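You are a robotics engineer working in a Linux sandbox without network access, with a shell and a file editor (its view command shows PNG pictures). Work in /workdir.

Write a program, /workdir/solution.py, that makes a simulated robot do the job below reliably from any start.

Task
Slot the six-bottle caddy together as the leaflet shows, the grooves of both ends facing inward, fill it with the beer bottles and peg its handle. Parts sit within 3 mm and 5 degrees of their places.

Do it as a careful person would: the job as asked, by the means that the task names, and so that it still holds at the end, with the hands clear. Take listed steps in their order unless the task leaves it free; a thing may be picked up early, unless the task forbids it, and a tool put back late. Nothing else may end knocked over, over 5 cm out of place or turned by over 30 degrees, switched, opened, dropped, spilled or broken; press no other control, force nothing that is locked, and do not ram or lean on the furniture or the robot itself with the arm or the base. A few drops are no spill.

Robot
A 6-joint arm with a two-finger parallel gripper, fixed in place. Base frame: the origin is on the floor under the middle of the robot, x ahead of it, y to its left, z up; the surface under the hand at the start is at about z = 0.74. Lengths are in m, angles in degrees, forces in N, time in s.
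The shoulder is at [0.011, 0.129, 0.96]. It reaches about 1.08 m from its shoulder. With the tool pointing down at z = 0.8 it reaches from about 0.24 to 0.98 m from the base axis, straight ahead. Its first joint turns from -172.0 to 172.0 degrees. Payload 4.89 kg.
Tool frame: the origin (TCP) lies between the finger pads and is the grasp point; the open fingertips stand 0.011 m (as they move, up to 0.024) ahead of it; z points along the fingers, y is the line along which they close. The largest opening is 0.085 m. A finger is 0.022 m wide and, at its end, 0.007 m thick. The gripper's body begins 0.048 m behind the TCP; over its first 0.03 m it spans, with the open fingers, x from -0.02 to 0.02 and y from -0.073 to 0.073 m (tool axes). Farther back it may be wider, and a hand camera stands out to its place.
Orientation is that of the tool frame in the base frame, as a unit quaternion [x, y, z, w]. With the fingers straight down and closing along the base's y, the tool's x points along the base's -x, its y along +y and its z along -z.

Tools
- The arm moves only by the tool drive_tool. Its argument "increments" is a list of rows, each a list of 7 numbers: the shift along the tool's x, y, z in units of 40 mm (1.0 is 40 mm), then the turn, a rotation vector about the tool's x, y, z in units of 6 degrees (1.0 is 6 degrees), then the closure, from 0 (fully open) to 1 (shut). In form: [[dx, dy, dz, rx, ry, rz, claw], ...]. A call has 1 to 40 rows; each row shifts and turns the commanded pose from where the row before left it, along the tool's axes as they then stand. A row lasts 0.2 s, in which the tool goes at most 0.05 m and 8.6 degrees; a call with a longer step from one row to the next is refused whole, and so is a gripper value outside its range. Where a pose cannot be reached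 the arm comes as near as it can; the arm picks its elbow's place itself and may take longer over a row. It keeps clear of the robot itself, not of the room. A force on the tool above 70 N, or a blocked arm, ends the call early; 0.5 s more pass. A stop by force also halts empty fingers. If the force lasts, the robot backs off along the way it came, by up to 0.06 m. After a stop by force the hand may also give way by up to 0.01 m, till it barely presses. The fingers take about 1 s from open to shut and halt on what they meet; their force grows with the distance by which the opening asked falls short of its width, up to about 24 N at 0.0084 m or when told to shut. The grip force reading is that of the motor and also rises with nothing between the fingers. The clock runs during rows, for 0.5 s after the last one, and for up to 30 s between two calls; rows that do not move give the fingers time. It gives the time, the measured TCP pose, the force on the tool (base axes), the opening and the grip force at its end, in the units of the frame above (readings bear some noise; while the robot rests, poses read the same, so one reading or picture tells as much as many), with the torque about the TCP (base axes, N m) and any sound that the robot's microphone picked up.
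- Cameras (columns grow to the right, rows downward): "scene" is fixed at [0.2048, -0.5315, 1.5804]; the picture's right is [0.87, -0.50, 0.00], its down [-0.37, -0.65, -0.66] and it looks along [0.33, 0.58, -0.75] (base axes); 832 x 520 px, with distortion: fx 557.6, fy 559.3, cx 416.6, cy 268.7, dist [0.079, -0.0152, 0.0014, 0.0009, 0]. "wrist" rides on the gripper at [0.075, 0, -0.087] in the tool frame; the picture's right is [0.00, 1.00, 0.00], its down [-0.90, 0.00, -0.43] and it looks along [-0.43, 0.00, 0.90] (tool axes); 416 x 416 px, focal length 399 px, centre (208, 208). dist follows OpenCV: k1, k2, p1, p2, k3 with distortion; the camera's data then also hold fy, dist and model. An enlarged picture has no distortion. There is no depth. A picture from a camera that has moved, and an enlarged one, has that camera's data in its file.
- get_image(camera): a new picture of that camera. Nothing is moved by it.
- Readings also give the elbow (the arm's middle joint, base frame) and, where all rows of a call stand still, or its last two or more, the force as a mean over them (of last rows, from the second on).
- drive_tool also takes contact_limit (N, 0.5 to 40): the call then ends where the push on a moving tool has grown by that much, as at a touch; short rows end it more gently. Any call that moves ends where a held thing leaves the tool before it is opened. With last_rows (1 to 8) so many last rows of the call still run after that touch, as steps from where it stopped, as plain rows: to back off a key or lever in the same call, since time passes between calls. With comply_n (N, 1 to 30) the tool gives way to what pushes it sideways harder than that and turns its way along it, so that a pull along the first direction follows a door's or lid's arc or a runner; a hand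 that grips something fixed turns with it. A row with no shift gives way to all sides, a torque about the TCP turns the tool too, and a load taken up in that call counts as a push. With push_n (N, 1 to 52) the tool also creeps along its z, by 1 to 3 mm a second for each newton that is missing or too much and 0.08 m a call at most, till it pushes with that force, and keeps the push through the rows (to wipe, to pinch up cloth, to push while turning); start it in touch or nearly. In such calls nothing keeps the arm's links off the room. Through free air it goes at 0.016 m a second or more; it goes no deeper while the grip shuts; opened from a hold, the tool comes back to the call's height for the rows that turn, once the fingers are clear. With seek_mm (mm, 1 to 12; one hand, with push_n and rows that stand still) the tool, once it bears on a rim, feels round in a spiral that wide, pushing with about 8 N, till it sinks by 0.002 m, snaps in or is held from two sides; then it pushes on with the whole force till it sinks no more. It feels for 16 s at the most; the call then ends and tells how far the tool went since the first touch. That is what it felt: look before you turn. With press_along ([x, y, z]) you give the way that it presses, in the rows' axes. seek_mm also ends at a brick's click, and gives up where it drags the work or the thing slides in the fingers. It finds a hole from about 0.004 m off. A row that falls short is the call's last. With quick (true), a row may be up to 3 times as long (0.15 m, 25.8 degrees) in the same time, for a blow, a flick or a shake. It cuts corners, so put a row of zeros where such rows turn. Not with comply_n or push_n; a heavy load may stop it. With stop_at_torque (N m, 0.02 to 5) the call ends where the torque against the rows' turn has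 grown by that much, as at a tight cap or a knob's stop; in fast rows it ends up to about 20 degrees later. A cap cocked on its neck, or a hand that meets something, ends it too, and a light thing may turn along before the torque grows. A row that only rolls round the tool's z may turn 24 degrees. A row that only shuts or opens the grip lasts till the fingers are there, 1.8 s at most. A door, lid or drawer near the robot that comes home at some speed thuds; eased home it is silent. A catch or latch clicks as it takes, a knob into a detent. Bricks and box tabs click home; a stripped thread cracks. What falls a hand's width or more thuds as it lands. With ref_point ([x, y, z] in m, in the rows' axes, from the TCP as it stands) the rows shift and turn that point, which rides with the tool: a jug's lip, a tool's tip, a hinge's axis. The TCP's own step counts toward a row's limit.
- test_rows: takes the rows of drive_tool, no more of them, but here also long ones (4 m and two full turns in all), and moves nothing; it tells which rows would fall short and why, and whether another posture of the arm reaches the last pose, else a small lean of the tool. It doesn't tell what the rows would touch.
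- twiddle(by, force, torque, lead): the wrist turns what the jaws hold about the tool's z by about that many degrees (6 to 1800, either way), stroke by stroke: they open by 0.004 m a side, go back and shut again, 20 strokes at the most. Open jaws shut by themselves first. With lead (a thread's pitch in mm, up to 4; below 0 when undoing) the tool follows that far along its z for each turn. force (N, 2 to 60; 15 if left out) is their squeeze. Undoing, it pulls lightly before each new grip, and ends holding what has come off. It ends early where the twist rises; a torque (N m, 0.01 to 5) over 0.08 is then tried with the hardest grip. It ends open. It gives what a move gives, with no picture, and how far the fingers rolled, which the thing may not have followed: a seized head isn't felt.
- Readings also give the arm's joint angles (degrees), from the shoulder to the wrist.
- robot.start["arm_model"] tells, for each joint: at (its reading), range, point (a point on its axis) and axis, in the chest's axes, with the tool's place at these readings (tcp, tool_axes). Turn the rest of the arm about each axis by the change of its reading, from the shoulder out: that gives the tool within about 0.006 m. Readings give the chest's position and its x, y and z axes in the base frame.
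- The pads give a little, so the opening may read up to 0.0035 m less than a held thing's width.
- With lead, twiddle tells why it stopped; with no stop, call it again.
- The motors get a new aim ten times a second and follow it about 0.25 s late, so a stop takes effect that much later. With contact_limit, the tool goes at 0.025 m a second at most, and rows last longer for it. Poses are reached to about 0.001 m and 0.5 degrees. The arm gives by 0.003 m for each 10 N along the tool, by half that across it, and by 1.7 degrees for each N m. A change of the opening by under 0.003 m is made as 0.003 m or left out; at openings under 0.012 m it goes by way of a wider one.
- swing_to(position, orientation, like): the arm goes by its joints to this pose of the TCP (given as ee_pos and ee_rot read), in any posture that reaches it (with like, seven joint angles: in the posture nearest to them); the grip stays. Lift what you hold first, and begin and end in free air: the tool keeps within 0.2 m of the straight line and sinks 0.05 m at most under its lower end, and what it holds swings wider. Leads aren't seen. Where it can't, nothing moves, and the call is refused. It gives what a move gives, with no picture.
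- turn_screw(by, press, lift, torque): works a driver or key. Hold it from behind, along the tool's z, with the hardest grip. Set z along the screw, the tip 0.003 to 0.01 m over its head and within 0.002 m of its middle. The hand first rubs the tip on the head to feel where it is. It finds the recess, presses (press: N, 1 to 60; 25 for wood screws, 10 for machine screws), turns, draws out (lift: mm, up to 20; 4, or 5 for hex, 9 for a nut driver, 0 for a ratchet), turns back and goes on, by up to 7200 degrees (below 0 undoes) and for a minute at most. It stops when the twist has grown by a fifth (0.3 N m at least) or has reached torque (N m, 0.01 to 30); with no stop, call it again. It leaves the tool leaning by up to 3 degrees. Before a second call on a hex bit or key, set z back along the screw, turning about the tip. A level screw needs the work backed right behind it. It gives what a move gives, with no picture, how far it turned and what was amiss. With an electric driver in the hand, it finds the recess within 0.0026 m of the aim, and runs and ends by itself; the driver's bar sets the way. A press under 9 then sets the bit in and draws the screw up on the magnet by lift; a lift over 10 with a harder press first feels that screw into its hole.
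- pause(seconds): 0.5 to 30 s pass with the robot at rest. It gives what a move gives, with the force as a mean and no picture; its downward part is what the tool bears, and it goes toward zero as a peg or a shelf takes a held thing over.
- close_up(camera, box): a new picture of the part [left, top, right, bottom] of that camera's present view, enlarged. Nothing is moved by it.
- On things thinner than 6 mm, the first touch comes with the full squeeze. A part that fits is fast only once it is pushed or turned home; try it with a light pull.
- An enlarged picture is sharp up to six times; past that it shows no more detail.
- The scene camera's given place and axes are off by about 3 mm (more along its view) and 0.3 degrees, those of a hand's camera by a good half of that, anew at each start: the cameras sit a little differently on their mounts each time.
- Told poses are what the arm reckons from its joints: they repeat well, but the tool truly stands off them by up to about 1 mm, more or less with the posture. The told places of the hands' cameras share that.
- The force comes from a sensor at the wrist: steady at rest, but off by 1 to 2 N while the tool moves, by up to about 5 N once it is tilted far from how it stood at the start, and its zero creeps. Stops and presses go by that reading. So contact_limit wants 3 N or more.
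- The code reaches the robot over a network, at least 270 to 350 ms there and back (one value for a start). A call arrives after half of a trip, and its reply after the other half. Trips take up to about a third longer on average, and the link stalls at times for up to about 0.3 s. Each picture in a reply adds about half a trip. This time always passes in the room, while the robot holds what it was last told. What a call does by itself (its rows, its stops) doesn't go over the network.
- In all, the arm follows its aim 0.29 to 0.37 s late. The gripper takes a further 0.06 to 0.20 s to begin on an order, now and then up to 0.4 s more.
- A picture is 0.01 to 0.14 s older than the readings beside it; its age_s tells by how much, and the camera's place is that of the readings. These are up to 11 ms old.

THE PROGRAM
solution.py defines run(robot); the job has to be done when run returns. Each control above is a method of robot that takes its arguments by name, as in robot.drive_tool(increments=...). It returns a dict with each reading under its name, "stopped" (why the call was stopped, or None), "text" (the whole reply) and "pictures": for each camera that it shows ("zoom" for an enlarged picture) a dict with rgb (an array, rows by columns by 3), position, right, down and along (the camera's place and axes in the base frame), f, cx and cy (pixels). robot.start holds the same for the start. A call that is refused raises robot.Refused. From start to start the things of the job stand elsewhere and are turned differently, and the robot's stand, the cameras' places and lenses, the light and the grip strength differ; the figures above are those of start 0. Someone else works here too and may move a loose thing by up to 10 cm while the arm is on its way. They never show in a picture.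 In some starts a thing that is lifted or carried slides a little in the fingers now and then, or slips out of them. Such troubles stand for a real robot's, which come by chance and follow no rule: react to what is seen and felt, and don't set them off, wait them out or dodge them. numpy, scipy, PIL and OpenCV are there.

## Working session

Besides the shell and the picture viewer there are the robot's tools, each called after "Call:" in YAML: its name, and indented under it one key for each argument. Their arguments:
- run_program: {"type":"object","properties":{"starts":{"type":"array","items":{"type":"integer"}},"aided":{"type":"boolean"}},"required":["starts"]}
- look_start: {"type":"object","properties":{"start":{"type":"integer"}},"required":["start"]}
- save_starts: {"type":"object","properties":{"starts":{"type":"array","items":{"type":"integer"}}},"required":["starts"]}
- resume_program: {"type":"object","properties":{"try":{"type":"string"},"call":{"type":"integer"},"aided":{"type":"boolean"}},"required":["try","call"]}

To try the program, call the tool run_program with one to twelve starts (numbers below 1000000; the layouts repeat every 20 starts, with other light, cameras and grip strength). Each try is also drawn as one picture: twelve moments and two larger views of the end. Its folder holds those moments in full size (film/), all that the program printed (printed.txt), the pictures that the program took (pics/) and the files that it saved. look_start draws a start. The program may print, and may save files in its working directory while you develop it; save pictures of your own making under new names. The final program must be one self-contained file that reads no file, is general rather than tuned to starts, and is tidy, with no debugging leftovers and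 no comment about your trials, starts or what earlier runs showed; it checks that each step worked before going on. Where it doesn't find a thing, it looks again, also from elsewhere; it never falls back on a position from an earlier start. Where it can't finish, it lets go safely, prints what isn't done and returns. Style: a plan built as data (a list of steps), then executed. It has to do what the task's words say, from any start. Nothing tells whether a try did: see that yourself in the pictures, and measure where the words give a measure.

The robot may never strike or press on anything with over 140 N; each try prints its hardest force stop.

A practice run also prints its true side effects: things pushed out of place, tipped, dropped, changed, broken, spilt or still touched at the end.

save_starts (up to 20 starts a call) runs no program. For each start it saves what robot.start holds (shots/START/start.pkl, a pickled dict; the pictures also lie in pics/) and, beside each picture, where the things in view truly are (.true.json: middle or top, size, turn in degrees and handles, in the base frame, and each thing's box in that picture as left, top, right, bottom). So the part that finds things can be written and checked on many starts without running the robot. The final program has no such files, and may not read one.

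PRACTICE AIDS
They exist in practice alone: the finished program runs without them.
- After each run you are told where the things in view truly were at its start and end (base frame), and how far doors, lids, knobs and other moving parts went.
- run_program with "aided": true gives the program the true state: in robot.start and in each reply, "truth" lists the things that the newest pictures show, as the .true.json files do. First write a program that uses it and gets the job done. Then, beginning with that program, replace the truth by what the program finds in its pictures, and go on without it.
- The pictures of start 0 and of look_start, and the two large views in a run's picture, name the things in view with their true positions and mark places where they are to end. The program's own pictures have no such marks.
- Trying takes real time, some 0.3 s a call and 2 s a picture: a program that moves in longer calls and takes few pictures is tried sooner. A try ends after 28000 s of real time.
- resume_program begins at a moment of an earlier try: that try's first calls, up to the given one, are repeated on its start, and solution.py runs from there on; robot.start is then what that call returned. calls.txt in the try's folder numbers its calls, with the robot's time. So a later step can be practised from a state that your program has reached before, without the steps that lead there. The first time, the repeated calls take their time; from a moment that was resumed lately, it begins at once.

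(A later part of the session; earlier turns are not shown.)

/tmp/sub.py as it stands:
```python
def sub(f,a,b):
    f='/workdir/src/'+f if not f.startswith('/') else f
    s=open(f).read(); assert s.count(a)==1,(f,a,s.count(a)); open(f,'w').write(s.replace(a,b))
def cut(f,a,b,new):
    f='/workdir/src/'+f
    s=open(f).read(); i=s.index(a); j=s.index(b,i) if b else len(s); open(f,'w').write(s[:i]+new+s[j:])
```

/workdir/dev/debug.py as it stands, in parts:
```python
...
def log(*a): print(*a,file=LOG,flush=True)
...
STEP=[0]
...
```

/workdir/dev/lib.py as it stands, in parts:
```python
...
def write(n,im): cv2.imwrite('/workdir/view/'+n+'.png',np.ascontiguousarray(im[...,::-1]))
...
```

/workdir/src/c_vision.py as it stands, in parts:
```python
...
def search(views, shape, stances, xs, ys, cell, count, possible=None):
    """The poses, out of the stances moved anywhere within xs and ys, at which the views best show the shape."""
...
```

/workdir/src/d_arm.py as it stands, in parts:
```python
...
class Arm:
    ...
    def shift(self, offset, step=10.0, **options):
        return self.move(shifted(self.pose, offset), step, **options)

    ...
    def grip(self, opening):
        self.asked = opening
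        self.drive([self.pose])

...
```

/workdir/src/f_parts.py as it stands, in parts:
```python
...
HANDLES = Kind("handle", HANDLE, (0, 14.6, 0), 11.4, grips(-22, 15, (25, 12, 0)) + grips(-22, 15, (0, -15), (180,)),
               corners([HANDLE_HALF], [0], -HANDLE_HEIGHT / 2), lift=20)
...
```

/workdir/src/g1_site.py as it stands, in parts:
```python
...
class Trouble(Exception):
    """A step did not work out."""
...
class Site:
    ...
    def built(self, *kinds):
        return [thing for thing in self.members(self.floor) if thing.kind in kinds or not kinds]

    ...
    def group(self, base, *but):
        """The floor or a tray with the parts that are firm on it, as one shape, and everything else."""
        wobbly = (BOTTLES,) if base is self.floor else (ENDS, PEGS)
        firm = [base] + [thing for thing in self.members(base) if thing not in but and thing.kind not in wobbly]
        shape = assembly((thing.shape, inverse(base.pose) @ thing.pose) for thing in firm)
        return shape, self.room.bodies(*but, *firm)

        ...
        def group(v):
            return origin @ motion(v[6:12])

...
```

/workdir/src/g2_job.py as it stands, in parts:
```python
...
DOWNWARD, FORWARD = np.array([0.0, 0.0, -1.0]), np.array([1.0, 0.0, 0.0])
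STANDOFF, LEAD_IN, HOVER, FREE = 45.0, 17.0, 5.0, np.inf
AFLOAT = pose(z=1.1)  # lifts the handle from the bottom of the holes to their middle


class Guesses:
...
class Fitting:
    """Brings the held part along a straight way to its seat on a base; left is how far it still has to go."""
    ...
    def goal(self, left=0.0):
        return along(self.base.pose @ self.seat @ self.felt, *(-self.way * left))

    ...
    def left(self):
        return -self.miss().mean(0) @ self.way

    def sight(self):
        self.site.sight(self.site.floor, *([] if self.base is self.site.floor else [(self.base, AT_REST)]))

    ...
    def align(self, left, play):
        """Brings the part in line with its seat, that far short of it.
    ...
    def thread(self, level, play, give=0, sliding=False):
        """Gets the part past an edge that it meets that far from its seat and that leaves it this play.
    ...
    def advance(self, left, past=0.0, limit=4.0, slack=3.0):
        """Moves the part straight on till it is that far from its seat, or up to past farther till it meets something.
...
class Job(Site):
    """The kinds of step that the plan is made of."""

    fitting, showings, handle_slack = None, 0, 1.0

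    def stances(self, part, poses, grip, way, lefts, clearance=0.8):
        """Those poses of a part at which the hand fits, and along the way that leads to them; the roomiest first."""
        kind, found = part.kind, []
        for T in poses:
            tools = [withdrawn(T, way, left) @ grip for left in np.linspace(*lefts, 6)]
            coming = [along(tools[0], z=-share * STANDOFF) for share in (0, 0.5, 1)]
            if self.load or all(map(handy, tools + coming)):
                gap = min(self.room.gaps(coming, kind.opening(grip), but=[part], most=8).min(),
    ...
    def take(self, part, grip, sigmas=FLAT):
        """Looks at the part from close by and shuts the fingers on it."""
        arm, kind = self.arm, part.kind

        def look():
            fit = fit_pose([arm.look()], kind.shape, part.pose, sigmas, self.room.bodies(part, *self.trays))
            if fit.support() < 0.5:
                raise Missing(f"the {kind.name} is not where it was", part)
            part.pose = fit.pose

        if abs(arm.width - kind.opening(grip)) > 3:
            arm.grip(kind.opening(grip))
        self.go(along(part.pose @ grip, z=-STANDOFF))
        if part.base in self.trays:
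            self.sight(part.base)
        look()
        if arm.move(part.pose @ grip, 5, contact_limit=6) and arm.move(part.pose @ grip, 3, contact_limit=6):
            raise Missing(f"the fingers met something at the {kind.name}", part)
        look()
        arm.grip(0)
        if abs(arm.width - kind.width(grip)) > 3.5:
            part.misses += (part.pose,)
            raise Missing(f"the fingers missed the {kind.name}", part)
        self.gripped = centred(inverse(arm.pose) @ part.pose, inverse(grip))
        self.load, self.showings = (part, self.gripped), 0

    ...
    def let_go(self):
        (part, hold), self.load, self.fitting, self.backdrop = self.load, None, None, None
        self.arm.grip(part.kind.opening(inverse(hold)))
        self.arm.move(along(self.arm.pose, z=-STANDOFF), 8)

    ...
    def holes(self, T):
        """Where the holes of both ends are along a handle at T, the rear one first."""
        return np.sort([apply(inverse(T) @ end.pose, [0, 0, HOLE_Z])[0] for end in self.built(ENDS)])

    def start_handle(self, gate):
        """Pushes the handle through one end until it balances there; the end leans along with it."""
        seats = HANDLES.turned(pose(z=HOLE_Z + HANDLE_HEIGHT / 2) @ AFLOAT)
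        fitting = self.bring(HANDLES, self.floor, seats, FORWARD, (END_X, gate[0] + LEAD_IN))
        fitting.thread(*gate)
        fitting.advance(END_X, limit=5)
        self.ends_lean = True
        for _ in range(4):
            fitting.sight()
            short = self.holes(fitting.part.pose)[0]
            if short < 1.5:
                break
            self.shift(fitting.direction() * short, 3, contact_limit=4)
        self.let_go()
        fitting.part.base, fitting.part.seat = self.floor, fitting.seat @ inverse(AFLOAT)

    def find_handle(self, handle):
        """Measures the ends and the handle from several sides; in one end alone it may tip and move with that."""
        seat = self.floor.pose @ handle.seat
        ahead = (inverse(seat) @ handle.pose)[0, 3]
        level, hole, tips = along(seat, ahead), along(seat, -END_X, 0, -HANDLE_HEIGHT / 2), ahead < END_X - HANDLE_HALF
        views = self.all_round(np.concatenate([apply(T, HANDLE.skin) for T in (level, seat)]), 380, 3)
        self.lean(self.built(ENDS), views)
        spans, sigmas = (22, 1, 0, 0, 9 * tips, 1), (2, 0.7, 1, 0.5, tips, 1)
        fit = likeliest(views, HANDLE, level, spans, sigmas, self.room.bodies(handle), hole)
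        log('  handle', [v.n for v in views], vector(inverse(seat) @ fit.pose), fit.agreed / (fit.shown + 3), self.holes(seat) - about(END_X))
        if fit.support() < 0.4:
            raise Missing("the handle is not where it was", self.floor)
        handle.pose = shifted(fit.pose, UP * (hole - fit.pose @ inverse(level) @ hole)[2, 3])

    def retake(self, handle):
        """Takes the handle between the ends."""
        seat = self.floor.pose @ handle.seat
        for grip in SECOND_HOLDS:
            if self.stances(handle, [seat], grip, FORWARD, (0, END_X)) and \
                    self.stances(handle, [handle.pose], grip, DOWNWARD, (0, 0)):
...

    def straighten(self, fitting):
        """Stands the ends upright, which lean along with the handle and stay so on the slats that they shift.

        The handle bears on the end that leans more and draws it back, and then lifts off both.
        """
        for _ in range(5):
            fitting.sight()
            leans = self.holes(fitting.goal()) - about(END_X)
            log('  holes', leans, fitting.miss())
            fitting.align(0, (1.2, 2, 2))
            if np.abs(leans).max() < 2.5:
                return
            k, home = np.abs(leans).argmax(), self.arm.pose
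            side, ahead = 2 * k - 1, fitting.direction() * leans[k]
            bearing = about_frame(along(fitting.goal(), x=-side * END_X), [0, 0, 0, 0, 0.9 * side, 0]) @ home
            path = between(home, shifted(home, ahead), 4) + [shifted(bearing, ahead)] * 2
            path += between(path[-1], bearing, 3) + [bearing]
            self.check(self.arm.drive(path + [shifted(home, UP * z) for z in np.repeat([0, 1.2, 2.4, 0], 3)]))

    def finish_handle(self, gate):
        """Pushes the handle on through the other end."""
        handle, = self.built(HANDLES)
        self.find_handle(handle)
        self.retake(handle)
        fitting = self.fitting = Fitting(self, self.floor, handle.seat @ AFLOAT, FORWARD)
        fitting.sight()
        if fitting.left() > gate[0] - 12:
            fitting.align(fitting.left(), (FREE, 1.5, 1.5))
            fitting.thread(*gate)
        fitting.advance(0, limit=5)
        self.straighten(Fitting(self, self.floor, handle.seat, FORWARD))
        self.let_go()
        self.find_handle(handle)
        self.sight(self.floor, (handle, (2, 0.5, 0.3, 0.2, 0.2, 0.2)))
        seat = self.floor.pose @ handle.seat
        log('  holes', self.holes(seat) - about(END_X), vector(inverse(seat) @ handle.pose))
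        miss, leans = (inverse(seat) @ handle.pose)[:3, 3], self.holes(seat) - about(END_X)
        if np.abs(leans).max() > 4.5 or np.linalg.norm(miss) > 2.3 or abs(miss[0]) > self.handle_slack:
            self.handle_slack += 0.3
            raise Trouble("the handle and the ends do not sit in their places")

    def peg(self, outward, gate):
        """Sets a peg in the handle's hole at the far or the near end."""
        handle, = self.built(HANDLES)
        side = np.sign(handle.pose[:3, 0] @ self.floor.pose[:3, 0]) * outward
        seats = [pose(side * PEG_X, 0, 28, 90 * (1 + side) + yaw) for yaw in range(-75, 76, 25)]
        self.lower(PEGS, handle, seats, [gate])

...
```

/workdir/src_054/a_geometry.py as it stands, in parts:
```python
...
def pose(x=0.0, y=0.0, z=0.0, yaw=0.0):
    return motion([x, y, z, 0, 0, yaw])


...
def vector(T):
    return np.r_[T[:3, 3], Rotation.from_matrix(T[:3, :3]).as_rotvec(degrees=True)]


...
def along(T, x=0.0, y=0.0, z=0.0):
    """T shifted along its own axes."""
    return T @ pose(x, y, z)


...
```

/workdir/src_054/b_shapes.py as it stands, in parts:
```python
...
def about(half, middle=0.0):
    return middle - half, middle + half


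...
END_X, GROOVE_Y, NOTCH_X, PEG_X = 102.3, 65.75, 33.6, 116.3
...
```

```bash
cd /workdir; cat > /tmp/e.py <<'EOF'
import sys; sys.path.insert(0,'/tmp')
from sub import *
j='g2_job.py'
sub(j,'''AFLOAT = pose(z=1.1)  # lifts the handle from the bottom of the holes to their middle
''','''AFLOAT = pose(z=1.1)  # lifts the handle from the bottom of the holes to their middle
ARM_GIVE = 0.3        # in mm for each N along the tool
''')
sub(j,'    fitting, showings, handle_slack = None, 0, 1.0\n','    fitting, showings, idle_force, handle_slack = None, 0, None, 1.0\n')
sub(j,'''        look()
        arm.grip(0)
''','''        look()
        self.idle_force = arm.force
        arm.grip(0)
''')
cut(j,'    def straighten(self, fitting):','            k, home =','''    def straighten(self, fitting):
        """Stands the ends upright, which lean along with the handle and stay so on the slats that they shift.

        The handle bears on the end that leans more and draws it back, and then lifts off both.
        Its height goes by feel, since ends that it presses on can't right themselves.
        """
        for _ in range(5):
            leans = self.holes(fitting.goal()) - about(END_X)
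            log('  holes', leans, fitting.miss())
            pressure = (self.arm.force - self.idle_force)[2]
            fitting.felt = along(fitting.felt, z=fitting.miss()[0, 2] + ARM_GIVE * pressure)
            fitting.align(0, (1.2, 2, 2))
            if np.abs(leans).max() < 2:
                return
''')
cut(j,'''
    def finish_handle(self, gate):''','    def peg(self','''            fitting.sight()

    def finish_handle(self, gate):
        """Pushes the handle on through the other end and centres it; each further try is judged less strictly."""
        handle, = self.built(HANDLES)
        self.find_handle(handle)
        self.retake(handle)
        fitting = self.fitting = Fitting(self, self.floor, handle.seat @ AFLOAT, FORWARD)
        if fitting.left() > 5:
            fitting.sight()
            if fitting.left() > gate[0] - 12:
                fitting.align(fitting.left(), (FREE, 1.5, 1.5))
                fitting.thread(*gate)
            fitting.advance(0, limit=5)
            fitting.sight()
        self.straighten(Fitting(self, self.floor, handle.seat, FORWARD))
        self.let_go()
        self.find_handle(handle)
        self.sight(self.floor, (handle, (2, 0.5, 0.3, 0.2, 0.2, 0.2)))
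        seat = self.floor.pose @ handle.seat
        log('  holes', self.holes(seat) - about(END_X), vector(inverse(seat) @ handle.pose))
        miss, leans = (inverse(seat) @ handle.pose)[:3, 3], self.holes(seat) - about(END_X)
        if max(abs(miss[0]), np.linalg.norm(miss) / 1.4, np.abs(leans).max() / 2) > self.handle_slack:
            self.handle_slack = min(self.handle_slack + 0.25, 2.1)
            raise Trouble("the handle and the ends do not sit in their places")

''')
EOF
python3 /tmp/e.py; sed -n '/def straighten/,/def peg/p' src/g2_job.py; dev/build.sh
```

```text
    def straighten(self, fitting):
        """Stands the ends upright, which lean along with the handle and stay so on the slats that they shift.

        The handle bears on the end that leans more and draws it back, and then lifts off both.
        Its height goes by feel, since ends that it presses on can't right themselves.
        """
        for _ in range(5):
            leans = self.holes(fitting.goal()) - about(END_X)
            log('  holes', leans, fitting.miss())
            pressure = (self.arm.force - self.idle_force)[2]
            fitting.felt = along(fitting.felt, z=fitting.miss()[0, 2] + ARM_GIVE * pressure)
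            fitting.align(0, (1.2, 2, 2))
            if np.abs(leans).max() < 2:
                return
            k, home = np.abs(leans).argmax(), self.arm.pose
            side, ahead = 2 * k - 1, fitting.direction() * leans[k]
            bearing = about_frame(along(fitting.goal(), x=-side * END_X), [0, 0, 0, 0, 0.9 * side, 0]) @ home
            path = between(home, shifted(home, ahead), 4) + [shifted(bearing, ahead)] * 2
            path += between(path[-1], bearing, 3) + [bearing]
            self.check(self.arm.drive(path + [shifted(home, UP * z) for z in np.repeat([0, 1.2, 2.4, 0], 3)]))
            fitting.sight()

    def finish_handle(self, gate):
        """Pushes the handle on through the other end and centres it; each further try is judged less strictly."""
        handle, = self.built(HANDLES)
        self.find_handle(handle)
        self.retake(handle)
        fitting = self.fitting = Fitting(self, self.floor, handle.seat @ AFLOAT, FORWARD)
        if fitting.left() > 5:
            fitting.sight()
            if fitting.left() > gate[0] - 12:
                fitting.align(fitting.left(), (FREE, 1.5, 1.5))
                fitting.thread(*gate)
            fitting.advance(0, limit=5)
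            fitting.sight()
        self.straighten(Fitting(self, self.floor, handle.seat, FORWARD))
        self.let_go()
        self.find_handle(handle)
        self.sight(self.floor, (handle, (2, 0.5, 0.3, 0.2, 0.2, 0.2)))
        seat = self.floor.pose @ handle.seat
        log('  holes', self.holes(seat) - about(END_X), vector(inverse(seat) @ handle.pose))
        miss, leans = (inverse(seat) @ handle.pose)[:3, 3], self.holes(seat) - about(END_X)
        if max(abs(miss[0]), np.linalg.norm(miss) / 1.4, np.abs(leans).max() / 2) > self.handle_slack:
            self.handle_slack = min(self.handle_slack + 0.25, 2.1)
            raise Trouble("the handle and the ends do not sit in their places")

    def peg(self, outward, gate):
```

Call:
run_program:
  starts: [211,212,216,209,217,215,199,200,201,202,203,204]
  aided: false

```text
start 211: the program ran to its end; ended at 1536 s after 747 calls; force stops 0; side effects: none; picture: runs/056_start211/film.png
truly, at the start (base frame, m): caddy floor middle [0.76, 0.034, 0.749], turned -95.0 degrees; caddy end middle [0.782, 0.458, 0.854], turned -90.0 degrees; handle peg middle [0.793, -0.413, 0.762], turned -49.0 degrees; caddy end middle [0.782, -0.386, 0.854], turned 90.0 degrees; handle peg middle [0.596, -0.447, 0.746], turned 9.0 degrees; maple slat middle [0.764, 0.374, 0.765], turned 0.0 degrees; maple slat middle [0.764, 0.272, 0.765], turned 0.0 degrees; red slat middle [0.764, 0.408, 0.765], turned 0.0 degrees; red slat middle [0.764, 0.306, 0.765], turned 0.0 degrees; maple slat middle [0.764, 0.238, 0.765], turned 0.0 degrees; maple slat middle [0.764, 0.34, 0.765], turned 0.0 degrees; long divider middle [0.585, 0.34, 0.784], turned -90.0 degrees; short divider middle [0.629, 0.413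, 0.781], turned -90.0 degrees; short divider middle [0.629, 0.267, 0.781], turned -90.0 degrees; small beer bottle middle [0.622, -0.242, 0.837], turned -150.0 degrees; small beer bottle middle [0.722, -0.242, 0.837], turned -125.0 degrees
truly, at the end (base frame, m): caddy floor middle [0.762, 0.035, 0.749], turned -96.0 degrees; caddy end middle [0.772, 0.137, 0.852], turned -96.0 degrees; handle peg middle [0.774, 0.149, 0.952], turned -33.0 degrees; caddy end middle [0.752, -0.068, 0.852], turned 84.0 degrees; handle peg middle [0.75, -0.084, 0.952], turned 93.0 degrees; red slat middle [0.697, 0.041, 0.8], turned -96.0 degrees; maple slat middle [0.697, 0.041, 0.828], turned -96.0 degrees; maple slat middle [0.697, 0.041, 0.772], turned -96.0 degrees; short divider middle [0.759, 0.001, 0.788], turned 175.0 degrees; short divider middle [0.766, 0.068, 0.788], turned 174.0 degrees; small beer bottle middle [0.722, -0.029, 0.841], turned 174.0 degrees; small beer bottle middle [0.728, 0.038, 0.841], turned -100.0 degrees; small beer bottle middle [0.735, 0.104, 0.841], turned -16.0 degrees; small beer bottle middle [0.789, -0.036, 0.841], turned 10.0 degrees; small beer bottle middle [0.795, 0.031, 0.841], turned -25.0 degrees; small beer bottle middle [0.802, 0.098, 0.841], turned -61.0 degrees
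Trying again: the peg is not where it was.
20 629 the peg is not where it was
Trying again: the peg is not where it was.
21 684 the peg is not where it was
done

start 212: the program ran to its end; ended at 1812 s after 942 calls; force stops 0; side effects: none; picture: runs/056_start212/film.png
truly, at the start (base frame, m): caddy floor middle [0.7, 0.037, 0.749], turned -80.0 degrees; caddy end middle [0.732, 0.458, 0.854], turned -90.0 degrees; handle peg middle [0.628, -0.194, 0.766], turned 92.0 degrees; caddy end middle [0.744, -0.394, 0.854], turned 92.0 degrees; handle peg middle [0.728, -0.191, 0.766], turned 92.0 degrees; maple slat middle [0.714, 0.374, 0.765], turned 0.0 degrees; maple slat middle [0.714, 0.272, 0.765], turned 0.0 degrees; red slat middle [0.714, 0.408, 0.765], turned 0.0 degrees; red slat middle [0.714, 0.306, 0.765], turned 0.0 degrees; maple slat middle [0.714, 0.238, 0.765], turned 0.0 degrees; maple slat middle [0.714, 0.34, 0.765], turned 0.0 degrees; long divider middle [0.535, 0.34, 0.784], turned -90.0 degrees; short divider middle [0.579, 0.413, 0.781], turned -90.0 degrees; short divider middle [0.579, 0.267, 0.781], turned -90.0 degrees; small beer bottle middle [0.58, -0.255, 0.837], turned -148.0 degrees; small beer bottle middle [0.68, -0.252, 0.837], turned -123.0 degrees
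truly, at the end (base frame, m): caddy floor middle [0.701, 0.037, 0.749], turned -80.0 degrees; caddy end middle [0.719, -0.063, 0.852], turned 100.0 degrees; handle peg middle [0.68, 0.153, 0.952], turned 116.0 degrees; caddy end middle [0.683, 0.138, 0.852], turned -80.0 degrees; handle peg middle [0.721, -0.077, 0.952], turned 147.0 degrees; maple slat middle [0.636, 0.026, 0.772], turned -80.0 degrees; maple slat middle [0.636, 0.025, 0.828], turned -80.0 degrees; red slat middle [0.636, 0.025, 0.8], turned -80.0 degrees; long divider middle [0.701, 0.038, 0.785], turned 100.0 degrees; short divider middle [0.695, 0.071, 0.788], turned -170.0 degrees; short divider middle [0.707, 0.005, 0.788], turned -170.0 degrees; small beer bottle middle [0.721, 0.11, 0.841], turned -167.0 degrees; small beer bottle middle [0.734, 0.043, 0.841], turned -115.0 degrees; small beer bottle middle [0.746, -0.022, 0.841], turned -150.0 degrees; small beer bottle middle [0.656, 0.098, 0.841], turned 55.0 degrees; small beer bottle middle [0.667, 0.032, 0.841], turned -39.0 degrees
Trying again: the handle and the ends do not sit in their places.
19 734 the handle and the ends do not sit in their places
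Trying again: the peg does not go in.
21 921 the peg does not go in
done

start 216: the program ran to its end; ended at 1426 s after 679 calls; force stops 0; side effects: none; picture: runs/056_start216/film.png
truly, at the start (base frame, m): caddy floor middle [0.71, 0.183, 0.749], turned -93.0 degrees; caddy end middle [0.736, 0.604, 0.854], turned -96.0 degrees; handle peg middle [0.607, -0.043, 0.766], turned 91.0 degrees; caddy end middle [0.722, -0.244, 0.854], turned 91.0 degrees; handle peg middle [0.707, -0.04, 0.766], turned 91.0 degrees; maple slat middle [0.71, 0.523, 0.765], turned -6.0 degrees; maple slat middle [0.699, 0.421, 0.765], turned -6.0 degrees; red slat middle [0.713, 0.556, 0.765], turned -6.0 degrees; red slat middle [0.702, 0.455, 0.765], turned -6.0 degrees; maple slat middle [0.695, 0.387, 0.765], turned -6.0 degrees; maple slat middle [0.706, 0.489, 0.765], turned -6.0 degrees; long divider middle [0.528, 0.508, 0.784], turned -96.0 degrees; short divider middle [0.58, 0.576, 0.781], turned -96.0 degrees; short divider middle [0.564, 0.431, 0.781], turned -96.0 degrees; small beer bottle middle [0.558, -0.104, 0.837], turned -149.0 degrees; small beer bottle middle [0.658, -0.101, 0.837], turned -124.0 degrees
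truly, at the end (base frame, m): caddy floor middle [0.71, 0.183, 0.749], turned -93.0 degrees; caddy end middle [0.704, 0.081, 0.852], turned 87.0 degrees; handle peg middle [0.703, 0.066, 0.952], turned 132.0 degrees; caddy end middle [0.717, 0.286, 0.852], turned -93.0 degrees; handle peg middle [0.717, 0.299, 0.952], turned 102.0 degrees; maple slat middle [0.776, 0.18, 0.828], turned 87.0 degrees; red slat middle [0.776, 0.18, 0.8], turned 86.0 degrees; red slat middle [0.645, 0.188, 0.8], turned 87.0 degrees; maple slat middle [0.645, 0.188, 0.828], turned 86.0 degrees; maple slat middle [0.645, 0.187, 0.772], turned 87.0 degrees; long divider middle [0.711, 0.183, 0.785], turned 87.0 degrees; short divider middle [0.709, 0.15, 0.788], turned -3.0 degrees; short divider middle [0.713, 0.217, 0.788], turned 177.0 degrees; small beer bottle middle [0.673, 0.118, 0.841], turned 176.0 degrees; small beer bottle middle [0.677, 0.185, 0.841], turned -98.0 degrees; small beer bottle middle [0.68, 0.252, 0.841], turned -13.0 degrees
done

start 209: the program ran to its end; ended at 1522 s after 738 calls; force stops 0; side effects: none; picture: runs/056_start209/film.png
truly, at the start (base frame, m): caddy floor middle [0.738, 0.189, 0.749], turned -92.0 degrees; caddy end middle [0.782, 0.608, 0.854], turned -90.0 degrees; handle peg middle [0.639, -0.036, 0.766], turned 91.0 degrees; caddy end middle [0.753, -0.238, 0.854], turned 91.0 degrees; handle peg middle [0.739, -0.035, 0.766], turned 91.0 degrees; maple slat middle [0.764, 0.524, 0.765], turned 0.0 degrees; maple slat middle [0.764, 0.422, 0.765], turned 0.0 degrees; red slat middle [0.764, 0.558, 0.765], turned 0.0 degrees; red slat middle [0.764, 0.456, 0.765], turned 0.0 degrees; maple slat middle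 [0.764, 0.388, 0.765], turned 0.0 degrees; maple slat middle [0.764, 0.49, 0.765], turned 0.0 degrees; long divider middle [0.585, 0.49, 0.784], turned -90.0 degrees; short divider middle [0.629, 0.563, 0.781], turned -90.0 degrees; short divider middle [0.629, 0.417, 0.781], turned -90.0 degrees; small beer bottle middle [0.59, -0.097, 0.837], turned -149.0 degrees; small beer bottle middle [0.69, -0.095, 0.837], turned -124.0 degrees
truly, at the end (base frame, m): caddy floor middle [0.74, 0.186, 0.749], turned -92.0 degrees; caddy end middle [0.736, 0.084, 0.852], turned 88.0 degrees; handle peg middle [0.736, 0.069, 0.952], turned 133.0 degrees; caddy end middle [0.744, 0.288, 0.852], turned -92.0 degrees; handle peg middle [0.746, 0.302, 0.952], turned 103.0 degrees; maple slat middle [0.806, 0.183, 0.828], turned 88.0 degrees; red slat middle [0.675, 0.189, 0.8], turned 88.0 degrees; maple slat middle [0.674, 0.188, 0.828], turned 88.0 degrees; maple slat middle [0.675, 0.189, 0.772], turned 87.0 degrees; short divider middle [0.742, 0.22, 0.788], turned 178.0 degrees; small beer bottle middle [0.703, 0.12, 0.841], turned 177.0 degrees; small beer bottle middle [0.707, 0.189, 0.841], turned -97.0 degrees; small beer bottle middle [0.71, 0.256, 0.841], turned 17.0 degrees; small beer bottle middle [0.771, 0.117, 0.841], turned 13.0 degrees; small beer bottle middle [0.774, 0.185, 0.841], turned -23.0 degrees; small beer bottle middle [0.777, 0.251, 0.841], turned -57.0 degrees
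done

start 217: the program ran to its end; ended at 1538 s after 731 calls; force stops 0; side effects: none; picture: runs/056_start217/film.png
truly, at the start (base frame, m): caddy floor middle [0.644, 0.192, 0.749], turned -86.0 degrees; caddy end middle [0.666, 0.614, 0.854], turned -88.0 degrees; caddy end middle [0.632, -0.236, 0.854], turned 90.0 degrees; handle peg middle [0.622, -0.032, 0.766], turned 90.0 degrees; maple slat middle [0.651, 0.53, 0.765], turned 2.0 degrees; maple slat middle [0.654, 0.428, 0.765], turned 2.0 degrees; red slat middle [0.649, 0.564, 0.765], turned 2.0 degrees; red slat middle [0.653, 0.462, 0.765], turned 2.0 degrees; maple slat middle [0.655, 0.394, 0.765], turned 2.0 degrees; maple slat middle [0.652, 0.496, 0.765], turned 2.0 degrees; long divider middle [0.473, 0.49, 0.784], turned -88.0 degrees; short divider middle [0.514, 0.564, 0.781], turned -88.0 degrees; short divider middle [0.519, 0.418, 0.781], turned -88.0 degrees; small beer bottle middle [0.472, -0.092, 0.837], turned -150.0 degrees; small beer bottle middle [0.572, -0.092, 0.837], turned -125.0 degrees; small beer bottle middle [0.672, -0.092, 0.837], turned -100.0 degrees
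truly, at the end (base frame, m): caddy floor middle [0.646, 0.194, 0.749], turned -87.0 degrees; caddy end middle [0.64, 0.296, 0.852], turned -87.0 degrees; handle peg middle [0.653, 0.078, 0.952], turned 144.0 degrees; caddy end middle [0.652, 0.091, 0.852], turned 93.0 degrees; handle peg middle [0.638, 0.311, 0.952], turned 108.0 degrees; maple slat middle [0.712, 0.197, 0.828], turned 93.0 degrees; red slat middle [0.58, 0.189, 0.8], turned 93.0 degrees; maple slat middle [0.58, 0.189, 0.828], turned 93.0 degrees; maple slat middle [0.58, 0.189, 0.772], turned 93.0 degrees; long divider middle [0.646, 0.194, 0.785], turned -87.0 degrees; short divider middle [0.648, 0.16, 0.788], turned -177.0 degrees; short divider middle [0.643, 0.228, 0.788], turned -177.0 degrees; small beer bottle middle [0.616, 0.125, 0.841], turned -177.0 degrees; small beer bottle middle [0.612, 0.192, 0.841], turned -92.0 degrees; small beer bottle middle [0.608, 0.259, 0.841], turned -6.0 degrees; small beer bottle middle [0.684, 0.129, 0.841], turned 18.0 degrees
Trying again: the peg is not where it was.
21 678 the peg is not where it was
done

start 215: the program ran to its end; ended at 1369 s after 701 calls; force stops 0; side effects: none; picture: runs/056_start215/film.png
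truly, at the start (base frame, m): caddy floor middle [0.773, 0.065, 0.749], turned 174.0 degrees; caddy end middle [0.806, 0.494, 0.854], turned -104.0 degrees; handle peg middle [0.644, -0.144, 0.766], turned 90.0 degrees; caddy end middle [0.755, -0.348, 0.854], turned 90.0 degrees; handle peg middle [0.744, -0.144, 0.766], turned 90.0 degrees; maple slat middle [0.769, 0.416, 0.765], turned -14.0 degrees; maple slat middle [0.744, 0.317, 0.765], turned -14.0 degrees; red slat middle [0.777, 0.449, 0.765], turned -14.0 degrees; red slat middle [0.752, 0.35, 0.765], turned -14.0 degrees; maple slat middle [0.736, 0.284, 0.765], turned -14.0 degrees; maple slat middle [0.76, 0.383, 0.765], turned -14.0 degrees; long divider middle [0.587, 0.427, 0.784], turned -104.0 degrees; short divider middle [0.647, 0.487, 0.781], turned -104.0 degrees; short divider middle [0.612, 0.345, 0.781], turned -104.0 degrees; small beer bottle middle [0.595, -0.205, 0.837], turned -150.0 degrees; small beer bottle middle [0.695, -0.204, 0.837], turned -125.0 degrees
truly, at the end (base frame, m): caddy floor middle [0.773, 0.065, 0.749], turned 174.0 degrees; caddy end middle [0.671, 0.076, 0.852], turned -6.0 degrees; handle peg middle [0.656, 0.077, 0.952], turned 115.0 degrees; caddy end middle [0.875, 0.055, 0.852], turned 174.0 degrees; handle peg middle [0.889, 0.054, 0.952], turned -140.0 degrees; maple slat middle [0.766, 0.0, 0.772], turned -6.0 degrees; maple slat middle [0.765, 0.0, 0.828], turned -6.0 degrees; red slat middle [0.765, 0.0, 0.8], turned -6.0 degrees; red slat middle [0.779, 0.131, 0.8], turned -6.0 degrees; maple slat middle [0.779, 0.131, 0.828], turned -6.0 degrees; maple slat middle [0.78, 0.131, 0.772], turned -6.0 degrees; short divider middle [0.74,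 0.069, 0.788], turned -96.0 degrees; small beer bottle middle [0.709, 0.106, 0.841], turned -127.0 degrees; small beer bottle middle [0.777, 0.098, 0.841], turned -101.0 degrees; small beer bottle middle [0.844, 0.091, 0.841], turned -77.0 degrees; small beer bottle middle [0.702, 0.039, 0.841], turned -51.0 degrees
done

start 199: the program ran to its end; ended at 1611 s after 759 calls; force stops 0; side effects: none; picture: runs/056_start199/film.png
truly, at the start (base frame, m): caddy floor middle [0.661, 0.138, 0.749], turned -92.0 degrees; caddy end middle [0.678, 0.558, 0.854], turned -90.0 degrees; handle peg middle [0.545, -0.108, 0.766], turned 98.0 degrees; caddy end middle [0.683, -0.295, 0.854], turned 98.0 degrees; handle peg middle [0.644, -0.094, 0.766], turned 98.0 degrees; maple slat middle [0.66, 0.474, 0.765], turned 0.0 degrees; maple slat middle [0.66, 0.372, 0.765], turned 0.0 degrees; red slat middle [0.66, 0.508, 0.765], turned 0.0 degrees; red slat middle [0.66, 0.406, 0.765], turned 0.0 degrees; maple slat middle [0.66, 0.338, 0.765], turned 0.0 degrees; maple slat middle [0.66, 0.44, 0.765], turned 0.0 degrees; long divider middle [0.481, 0.441, 0.784], turned -90.0 degrees; short divider middle [0.525, 0.514, 0.781], turned -90.0 degrees; short divider middle [0.525, 0.368, 0.781], turned -90.0 degrees; small beer bottle middle [0.504, -0.174, 0.837], turned -142.0 degrees; small beer bottle middle [0.603, -0.16, 0.837], turned -117.0 degrees
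truly, at the end (base frame, m): caddy floor middle [0.66, 0.138, 0.749], turned -92.0 degrees; caddy end middle [0.663, 0.241, 0.852], turned -92.0 degrees; handle peg middle [0.655, 0.023, 0.952], turned 133.0 degrees; caddy end middle [0.656, 0.036, 0.852], turned 88.0 degrees; handle peg middle [0.664, 0.256, 0.952], turned 103.0 degrees; maple slat middle [0.725, 0.136, 0.828], turned 88.0 degrees; red slat middle [0.594, 0.141, 0.8], turned 88.0 degrees; maple slat middle [0.594, 0.141, 0.828], turned 88.0 degrees; maple slat middle [0.594, 0.141, 0.772], turned 88.0 degrees; long divider middle [0.66, 0.138, 0.785], turned -92.0 degrees; short divider middle [0.659, 0.104, 0.788], turned 178.0 degrees; short divider middle [0.661, 0.172, 0.788], turned 178.0 degrees; small beer bottle middle [0.622, 0.073, 0.841], turned -152.0 degrees; small beer bottle middle [0.626, 0.14, 0.841], turned -97.0 degrees; small beer bottle middle [0.628, 0.206, 0.841], turned -12.0 degrees; small beer bottle middle [0.69, 0.069, 0.841], turned -107.0 degrees
Trying again: the handle and the ends do not sit in their places.
19 647 the handle and the ends do not sit in their places
Trying again: the handle and the ends do not sit in their places.
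19 676 the handle and the ends do not sit in their places
done

start 200: the program ran to its end; ended at 1599 s after 761 calls; force stops 0; side effects: none; picture: runs/056_start200/film.png
truly, at the start (base frame, m): caddy floor middle [0.628, 0.085, 0.749], turned -153.0 degrees; caddy end middle [0.632, 0.508, 0.854], turned -90.0 degrees; handle peg middle [0.591, -0.368, 0.762], turned 30.0 degrees; caddy end middle [0.632, -0.336, 0.854], turned 90.0 degrees; handle peg middle [0.622, -0.132, 0.766], turned 90.0 degrees; maple slat middle [0.614, 0.424, 0.765], turned 0.0 degrees; maple slat middle [0.614, 0.322, 0.765], turned 0.0 degrees; red slat middle [0.614, 0.458, 0.765], turned 0.0 degrees; red slat middle [0.614, 0.356, 0.765], turned 0.0 degrees; maple slat middle [0.614, 0.288, 0.765], turned 0.0 degrees; maple slat middle [0.614, 0.39, 0.765], turned 0.0 degrees; long divider middle [0.435, 0.39, 0.784], turned -90.0 degrees; short divider middle [0.479, 0.463, 0.781], turned -90.0 degrees; short divider middle [0.479, 0.317, 0.781], turned -90.0 degrees; small beer bottle middle [0.472, -0.192, 0.837], turned -150.0 degrees; small beer bottle middle [0.572, -0.192, 0.837], turned -125.0 degrees
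truly, at the end (base frame, m): caddy floor middle [0.627, 0.085, 0.749], turned -153.0 degrees; caddy end middle [0.718, 0.132, 0.852], turned -153.0 degrees; handle peg middle [0.523, 0.033, 0.952], turned 60.0 degrees; caddy end middle [0.536, 0.039, 0.852], turned 27.0 degrees; handle peg middle [0.731, 0.139, 0.952], turned 42.0 degrees; maple slat middle [0.657, 0.027, 0.772], turned 27.0 degrees; maple slat middle [0.656, 0.026, 0.828], turned 27.0 degrees; red slat middle [0.657, 0.027, 0.8], turned 27.0 degrees; red slat middle [0.597, 0.144, 0.8], turned 27.0 degrees; maple slat middle [0.597, 0.144, 0.828], turned 27.0 degrees; maple slat middle [0.597, 0.144, 0.772], turned 27.0 degrees; long divider middle [0.627, 0.085, 0.785], turned -153.0 degrees; short divider middle [0.597, 0.07, 0.788], turned 117.0 degrees; short divider middle [0.657, 0.101, 0.788], turned 117.0 degrees; small beer bottle middle [0.551, 0.084, 0.841], turned -93.0 degrees; small beer bottle middle [0.612, 0.115, 0.841], turned -101.0 degrees
Trying again: the maple slat slipped out of the fingers.
3 92 the maple slat slipped out of the fingers
Trying again: the peg is not where it was.
21 691 the peg is not where it was
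done

start 201: the program ran to its end; ended at 1594 s after 763 calls; force stops 0; side effects: none; picture: runs/056_start201/film.png
truly, at the start (base frame, m): caddy floor middle [0.765, 0.198, 0.749], turned -171.0 degrees; caddy end middle [0.782, 0.608, 0.854], turned -90.0 degrees; handle peg middle [0.672, -0.032, 0.766], turned 90.0 degrees; caddy end middle [0.782, -0.236, 0.854], turned 90.0 degrees; handle peg middle [0.772, -0.032, 0.766], turned 90.0 degrees; maple slat middle [0.764, 0.524, 0.765], turned 0.0 degrees; maple slat middle [0.764, 0.422, 0.765], turned 0.0 degrees; red slat middle [0.764, 0.558, 0.765], turned 0.0 degrees; red slat middle [0.764, 0.456, 0.765], turned 0.0 degrees; maple slat middle [0.764, 0.388, 0.765], turned 0.0 degrees; maple slat middle [0.764, 0.49, 0.765], turned 0.0 degrees; long divider middle [0.585, 0.49, 0.784], turned -90.0 degrees; short divider middle [0.629, 0.563, 0.781], turned -90.0 degrees; short divider middle [0.629, 0.417, 0.781], turned -90.0 degrees; small beer bottle middle [0.622, -0.092, 0.837], turned -150.0 degrees; small beer bottle middle [0.722, -0.092, 0.837], turned -125.0 degrees
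truly, at the end (base frame, m): caddy floor middle [0.764, 0.198, 0.749], turned -171.0 degrees; caddy end middle [0.663, 0.182, 0.852], turned 9.0 degrees; handle peg middle [0.651, 0.18, 0.952], turned 130.0 degrees; caddy end middle [0.865, 0.213, 0.852], turned -171.0 degrees; handle peg middle [0.882, 0.216, 0.952], turned -6.0 degrees; maple slat middle [0.774, 0.133, 0.772], turned 9.0 degrees; maple slat middle [0.775, 0.133, 0.828], turned 9.0 degrees; red slat middle [0.775, 0.133, 0.8], turned 9.0 degrees; red slat middle [0.755, 0.263, 0.8], turned 9.0 degrees; maple slat middle [0.755, 0.263, 0.828], turned 9.0 degrees; maple slat middle [0.754, 0.263, 0.772], turned 9.0 degrees; long divider middle [0.764, 0.197, 0.785], turned -171.0 degrees; short divider middle [0.73, 0.192, 0.788], turned -81.0 degrees; short divider middle [0.797, 0.203, 0.788], turned -81.0 degrees; small beer bottle middle [0.692, 0.22, 0.841], turned -111.0 degrees; small beer bottle middle [0.758, 0.231, 0.841], turned -86.0 degrees
Trying again: the long divider slipped out of the fingers.
9 295 the long divider slipped out of the fingers
Trying again: the short divider slipped out of the fingers.
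11 382 the short divider slipped out of the fingers
done

start 202: the program ran to its end; ended at 1558 s after 763 calls; force stops 0; side effects: none; picture: runs/056_start202/film.png
truly, at the start (base frame, m): caddy floor middle [0.706, 0.08, 0.749], turned -87.0 degrees; caddy end middle [0.688, 0.504, 0.854], turned -96.0 degrees; handle peg middle [0.551, -0.148, 0.766], turned 92.0 degrees; caddy end middle [0.668, -0.348, 0.854], turned 92.0 degrees; handle peg middle [0.651, -0.145, 0.766], turned 92.0 degrees; maple slat middle [0.661, 0.423, 0.765], turned -6.0 degrees; maple slat middle [0.65, 0.322, 0.765], turned -6.0 degrees; red slat middle [0.665, 0.457, 0.765], turned -6.0 degrees; red slat middle [0.653, 0.355, 0.765], turned -6.0 degrees; maple slat middle [0.646, 0.288, 0.765], turned -6.0 degrees; maple slat middle [0.657, 0.389, 0.765], turned -6.0 degrees; long divider middle [0.479, 0.409, 0.784], turned -96.0 degrees; short divider middle [0.531, 0.477, 0.781], turned -96.0 degrees; short divider middle [0.515, 0.332, 0.781], turned -96.0 degrees; small beer bottle middle [0.503, -0.21, 0.837], turned -148.0 degrees; small beer bottle middle [0.603, -0.206, 0.837], turned -123.0 degrees
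truly, at the end (base frame, m): caddy floor middle [0.707, 0.077, 0.749], turned -87.0 degrees; caddy end middle [0.703, 0.179, 0.852], turned -88.0 degrees; handle peg middle [0.713, -0.039, 0.952], turned 138.0 degrees; caddy end middle [0.713, -0.025, 0.852], turned 93.0 degrees; handle peg middle [0.702, 0.195, 0.952], turned 108.0 degrees; maple slat middle [0.774, 0.08, 0.828], turned -87.0 degrees; red slat middle [0.774, 0.08, 0.8], turned -87.0 degrees; red slat middle [0.642, 0.074, 0.8], turned -87.0 degrees; maple slat middle [0.642, 0.074, 0.828], turned -87.0 degrees; maple slat middle [0.642, 0.074, 0.772], turned 93.0 degrees; long divider middle [0.707, 0.078, 0.785], turned 93.0 degrees; short divider middle [0.709, 0.045, 0.788], turned -177.0 degrees; short divider middle [0.706, 0.112, 0.788], turned -178.0 degrees; small beer bottle middle [0.677, 0.008, 0.841], turned -176.0 degrees; small beer bottle middle [0.674, 0.075, 0.841], turned -93.0 degrees; small beer bottle middle [0.671, 0.145, 0.841], turned -7.0 degrees
Trying again: the maple slat slipped out of the fingers.
3 91 the maple slat slipped out of the fingers
done

start 203: the program ran to its end; ended at 1447 s after 737 calls; force stops 0; side effects: none; picture: runs/056_start203/film.png
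truly, at the start (base frame, m): caddy floor middle [0.653, 0.07, 0.749], turned -164.0 degrees; caddy end middle [0.704, 0.507, 0.854], turned -94.0 degrees; handle peg middle [0.572, -0.14, 0.766], turned 92.0 degrees; caddy end middle [0.688, -0.341, 0.854], turned 92.0 degrees; handle peg middle [0.672, -0.137, 0.766], turned 92.0 degrees; maple slat middle [0.68, 0.424, 0.765], turned -4.0 degrees; maple slat middle [0.673, 0.323, 0.765], turned -4.0 degrees; red slat middle [0.683, 0.458, 0.765], turned -4.0 degrees; red slat middle [0.675, 0.356, 0.765], turned -4.0 degrees; maple slat middle [0.671, 0.289, 0.765], turned -4.0 degrees; maple slat middle [0.678, 0.39, 0.765], turned -4.0 degrees; long divider middle [0.499, 0.403, 0.784], turned -94.0 degrees; short divider middle [0.549, 0.473, 0.781], turned -94.0 degrees; short divider middle [0.538, 0.327, 0.781], turned -94.0 degrees; small beer bottle middle [0.523, -0.201, 0.837], turned -148.0 degrees; small beer bottle middle [0.623, -0.198, 0.837], turned -123.0 degrees
truly, at the end (base frame, m): caddy floor middle [0.655, 0.068, 0.749], turned -164.0 degrees; caddy end middle [0.754, 0.096, 0.852], turned -164.0 degrees; handle peg middle [0.542, 0.035, 0.952], turned 111.0 degrees; caddy end middle [0.556, 0.04, 0.852], turned 16.0 degrees; handle peg middle [0.766, 0.1, 0.952], turned 31.0 degrees; maple slat middle [0.673, 0.005, 0.772], turned 16.0 degrees; maple slat middle [0.674, 0.005, 0.828], turned 16.0 degrees; red slat middle [0.674, 0.005, 0.8], turned 16.0 degrees; red slat middle [0.638, 0.132, 0.8], turned 16.0 degrees; maple slat middle [0.638, 0.132, 0.828], turned 16.0 degrees; maple slat middle [0.637, 0.132, 0.772], turned 16.0 degrees; long divider middle [0.655, 0.068,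 0.785], turned -164.0 degrees; short divider middle [0.622, 0.059, 0.788], turned 106.0 degrees; short divider middle [0.687, 0.077, 0.788], turned -74.0 degrees; small beer bottle middle [0.581, 0.082, 0.841], turned -105.0 degrees; small beer bottle middle [0.646, 0.101, 0.841], turned -109.0 degrees
done

start 204: the program ran to its end; ended at 1648 s after 778 calls; force stops 0; side effects: none; picture: runs/056_start204/film.png
truly, at the start (base frame, m): caddy floor middle [0.748, 0.14, 0.749], turned -88.0 degrees; caddy end middle [0.773, 0.559, 0.854], turned -91.0 degrees; handle peg middle [0.61, -0.356, 0.746], turned 178.0 degrees; caddy end middle [0.776, -0.299, 0.854], turned 87.0 degrees; handle peg middle [0.776, -0.095, 0.766], turned 87.0 degrees; maple slat middle [0.754, 0.476, 0.765], turned -1.0 degrees; maple slat middle [0.752, 0.374, 0.765], turned -1.0 degrees; red slat middle [0.754, 0.51, 0.765], turned -1.0 degrees; red slat middle [0.753, 0.408, 0.765], turned -1.0 degrees; maple slat middle [0.752, 0.34, 0.765], turned -1.0 degrees; maple slat middle [0.753, 0.442, 0.765], turned -1.0 degrees; long divider middle [0.574, 0.444, 0.784], turned -91.0 degrees; short divider middle [0.619, 0.516, 0.781], turned -91.0 degrees; short divider middle [0.617, 0.37, 0.781], turned -91.0 degrees; small beer bottle middle [0.623, -0.147, 0.837], turned -153.0 degrees; small beer bottle middle [0.723, -0.152, 0.837], turned -128.0 degrees
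truly, at the end (base frame, m): caddy floor middle [0.749, 0.137, 0.749], turned -87.0 degrees; caddy end middle [0.754, 0.034, 0.852], turned 93.0 degrees; handle peg middle [0.755, 0.02, 0.952], turned -49.0 degrees; caddy end middle [0.745, 0.24, 0.852], turned -87.0 degrees; handle peg middle [0.743, 0.253, 0.952], turned 108.0 degrees; maple slat middle [0.815, 0.139, 0.828], turned -87.0 degrees; red slat middle [0.684, 0.133, 0.8], turned -87.0 degrees; maple slat middle [0.684, 0.133, 0.828], turned -87.0 degrees; maple slat middle [0.684, 0.133, 0.772], turned -87.0 degrees; short divider middle [0.751, 0.104, 0.788], turned -177.0 degrees; short divider middle [0.748, 0.171, 0.788], turned -177.0 degrees; small beer bottle middle [0.719, 0.069, 0.841], turned -178.0 degrees; small beer bottle middle [0.715, 0.135, 0.841], turned -92.0 degrees; small beer bottle middle [0.713, 0.202, 0.841], turned -5.0 degrees; small beer bottle middle [0.787, 0.071, 0.841], turned 18.0 degrees; small beer bottle middle [0.783, 0.138, 0.841], turned -18.0 degrees
Trying again: the peg is not where it was.
21 705 the peg is not where it was
Trying again: the peg slipped out of the fingers.
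21 735 the peg slipped out of the fingers
done
```

```bash
cd /workdir; cp -r src src_056; python3 - <<'EOF'
s=open('/tmp/m5.py').read()
i=s.index('D={'); j=s.index('MOUNT =')
s=s[:i]+'''D={211:(762,35,-95.7,(772,137),(752,-68),(774,149),(750,-84)),212:(701,37,-80,(719,-63),(683,138),(680,153),(721,-77)),
216:(710,183,-93.4,(704,81),(717,286),(703,66),(717,299)),209:(740,186,-92.3,(736,84),(744,288),(736,69),(746,302)),
217:(646,194,-86.7,(640,296),(652,91),(653,78),(638,311)),215:(773,65,174,(671,76),(875,55),(656,77),(889,54)),
199:(660,138,-92,(663,241),(656,36),(655,23),(664,256)),200:(627,85,-153,(718,132),(536,39),(523,33),(731,139)),
201:(764,198,-171,(663,182),(865,213),(651,180),(882,216)),202:(707,77,-87.3,(703,179),(713,-25),(713,-39),(702,195)),
203:(655,68,-164,(754,96),(556,40),(542,35),(766,100)),204:(749,137,-87.3,(754,34),(745,240),(755,20),(743,253))}
'''+s[j:].replace('055_','056_')
open('/tmp/m6.py','w').write(s)
EOF
python3 /tmp/m6.py
cat > /tmp/st.sh <<'EOF'
for r in runs/$1_*; do echo "== ${r: -3}"; awk '/^STEP 19/,/^STEP 20/' $r/log.txt | awk '/advance 0.0|TROUBLE/{p=1} /^  handle/{p=0} p||/^  holes/' | grep -v '^  fit\|advance\|align' | python3 -c "
import sys,re
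out=[]
for l in sys.stdin:
    if l.startswith('   d'):
        b=re.findall(r'\[(.*?)\]',l); n=re.search(r' r(\d+)',l).group(1)
        if float(b[0].split()[2])<960 and ' w1' in l: out.append(f\"r{n}:z{b[0].split()[2]}/F{b[1].split()[2]}\")
    else: out.append('\n  '+re.sub(r' +',' ',l.strip())[:44])
print(' '.join(out).strip())"; done
EOF
bash /tmp/st.sh 056
```

```text
211 true ahead 2.5 pegs [1.8 3.3] own [['0.34', '-0.65']] ownpegs [['-0.07', '-0.31'], ['-0.48', '0.19']]
212 true ahead 1.1 pegs [1.7 0.6] own [['-1.33', '0.8'], ['-0.35', '0.66']] ownpegs [['-0.22', '0.72'], ['-0.62', '0.51']]
216 true ahead -0.5 pegs [0.9 0.1] own [['-0.99', '0.27']] ownpegs [['0.44', '0.23'], ['0.33', '0.19']]
209 true ahead -0.5 pegs [1.  1.3] own [['-0.9', '-0.9']] ownpegs [['0.21', '-0.31'], ['0.64', '0.29']]
217 true ahead -0.5 pegs [0.3 1.6] own [['0.11', '-0.19']] ownpegs [['-0.27', '-0.4'], ['0.83', '0.27']]
215 true ahead -0.5 pegs [1.3 1.2] own [['-0.75', '-0.74']] ownpegs [['0.24', '-0.68'], ['0.13', '0.53']]
199 true ahead 1.5 pegs [1.5 1.8] own [['-1.47', '0.71'], ['-1.55', '0.57'], ['-0.22', '0.23']] ownpegs [['1.06', '0.11'], ['0.91', '-0.48']]
200 true ahead 0.5 pegs [0.9 1.3] own [['-0.36', '0.03']] ownpegs [['-0.43', '0.35'], ['0.32', '0.48']]
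201 true ahead 2.5 pegs [1.9 3.1] own [['0.47', '-0.31']] ownpegs [['0.09', '0.37'], ['1.56', '0.34']]
202 true ahead -1.0 pegs [0.5 1.9] own [['-0.44', '0.32']] ownpegs [['-0.4', '0.33'], ['0.36', '0.32']]
203 true ahead -1.1 pegs [1.5 0.8] own [['-0.84', '-0.65']] ownpegs [['0.07', '-0.38'], ['0.58', '0.09']]
204 true ahead 0.5 pegs [1.  0.5] own [['0.34', '0.02']] ownpegs [['0.17', '-0.44'], ['-0.19', '-0.24']]
== 199
holes [-1.57 -0.3 ] [[ 0.06 -0.44 2.25]] r4:z955.4/F-2.4 
  holes [ 0.12 -1.19] [-1.47 0.71 -0.03 0.06 - 
  TROUBLE 647 Trouble('the handle and the ends 
  holes [-1.58 -1.24] [[-1.4 -0.8 -0.06]] 
  holes [-0.63 -0.94] [-1.55 0.57 -0.08 0.04 0 
  TROUBLE 676 Trouble('the handle and the ends 
  holes [-1.79 -1.34] [[-1.37 0.28 0.06]] 
  holes [-1.1 -1.26] [-0.22 0.23 -0.05 0.05 0.
== 200
holes [ 0.95 -0.63] [[ 1.04 -0.24 1.71]] r4:z956.1/F-0.8 
  holes [ 0.27 -0.24] [-0.36 0.03 -0.05 0.01 -
== 201
holes [-0.06 4.98] [[-0.09 0.49 1.31]] r19:z952.2/F-0.8 
  holes [ 0.11 -0.15] [[ 0.5 0.51 -0.32]] 
  holes [ 0.05 -0.27] [ 0.47 -0.31 -0.09 -0.02
== 202
holes [ 2.9 -0.7] [[ 0.06 -0.08 0.06]] r4:z954.4/F1.8 r17:z954.8/F0.5 
  holes [-0.47 -0.42] [[0.63 0.16 0.89]] r4:z954.5/F0.6 
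  holes [-0.34 -0.33] [-0.44 0.32 -0.02 -0.06
== 203
holes [7.56 3.6 ] [[-0.28 0.22 1.63]] r20:z956.1/F-1.6 
  holes [ 0.24 -0.31] [[-0.04 0.2 0.99]] 
  holes [-0.35 0.08] [-0.84 -0.65 -0.08 -0.08
== 204
holes [7.27 5.91] [[0.16 0.28 1.29]] r4:z954.7/F-1.9 r20:z954.2/F-1.2 
  holes [-0.75 0.37] [[-0.04 0.55 -0.16]] 
  holes [-0.81 0.55] [ 0.34 0.02 -0.02 -0.07 -
== 209
holes [0.1 8.32] [[ 0.27 -0.29 0.26]] r21:z955.7/F-1.3 
  holes [-0.23 0.01] [[ 1.36 -0.13 1.3 ]] r4:z955.4/F-0.9 r4:z955.5/F-2.4 
  holes [ 0.6 -0.06] [-0.9 -0.9 -0.06 0.04 0.0
== 211
holes [7.76 2.88] [[ 0.17 -0.5 1.35]] r4:z955.7/F-4.4 r20:z955.5/F-2.4 
  holes [ 0.64 -0.61] [[0.68 0.32 0.46]] r4:z955.4/F-2.3 
  holes [-1.21 -0.22] [ 0.34 -0.65 -0.02 -0.15
== 212
holes [1.77 4.19] [[-0.18 -0.09 1.06]] r19:z954.9/F-0.1 
  holes [ 0.03 -0.74] [[ 0.63 -0.28 1.39]] r4:z954.5/F-0.3 
  holes [ 0. -2.11] [-1.33 0.8 -0.02 0.15 -0.0 
  TROUBLE 734 Trouble('the handle and the ends 
  holes [-0.07 -1.65] [[-1.49 0.63 -0.04]] 
  holes [-0.09 -2. ] [-0.35 0.66 0.04 0.11 -0.
== 215
holes [1.09 7.55] [[ 0.47 -0.42 0.31]] r20:z954./F-0.8 
  holes [-1.26 0.16] [[ 1.35 -0.13 1.06]] r4:z953.7/F-1.5 r4:z953.8/F-0.5 
  holes [-0.32 -0.2 ] [-0.75 -0.74 -0.02 0.03
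== 216
holes [ 0.16 -0.09] [[0.06 0.26 0.93]] 
  holes [0.72 0.15] [-0.99 0.27 -0.01 0.1 0.01
== 217
holes [7.44 7.19] [[-0.87 -0.29 1.44]] r4:z954.6/F-0.4 r20:z954.2/F-0.3 
  holes [ 1.85 -0.35] [[0.96 0. 0.11]] r4:z954.3/F-0.3 
  holes [ 0.19 -0.02] [ 0.11 -0.19 -0.03 -0.12
```

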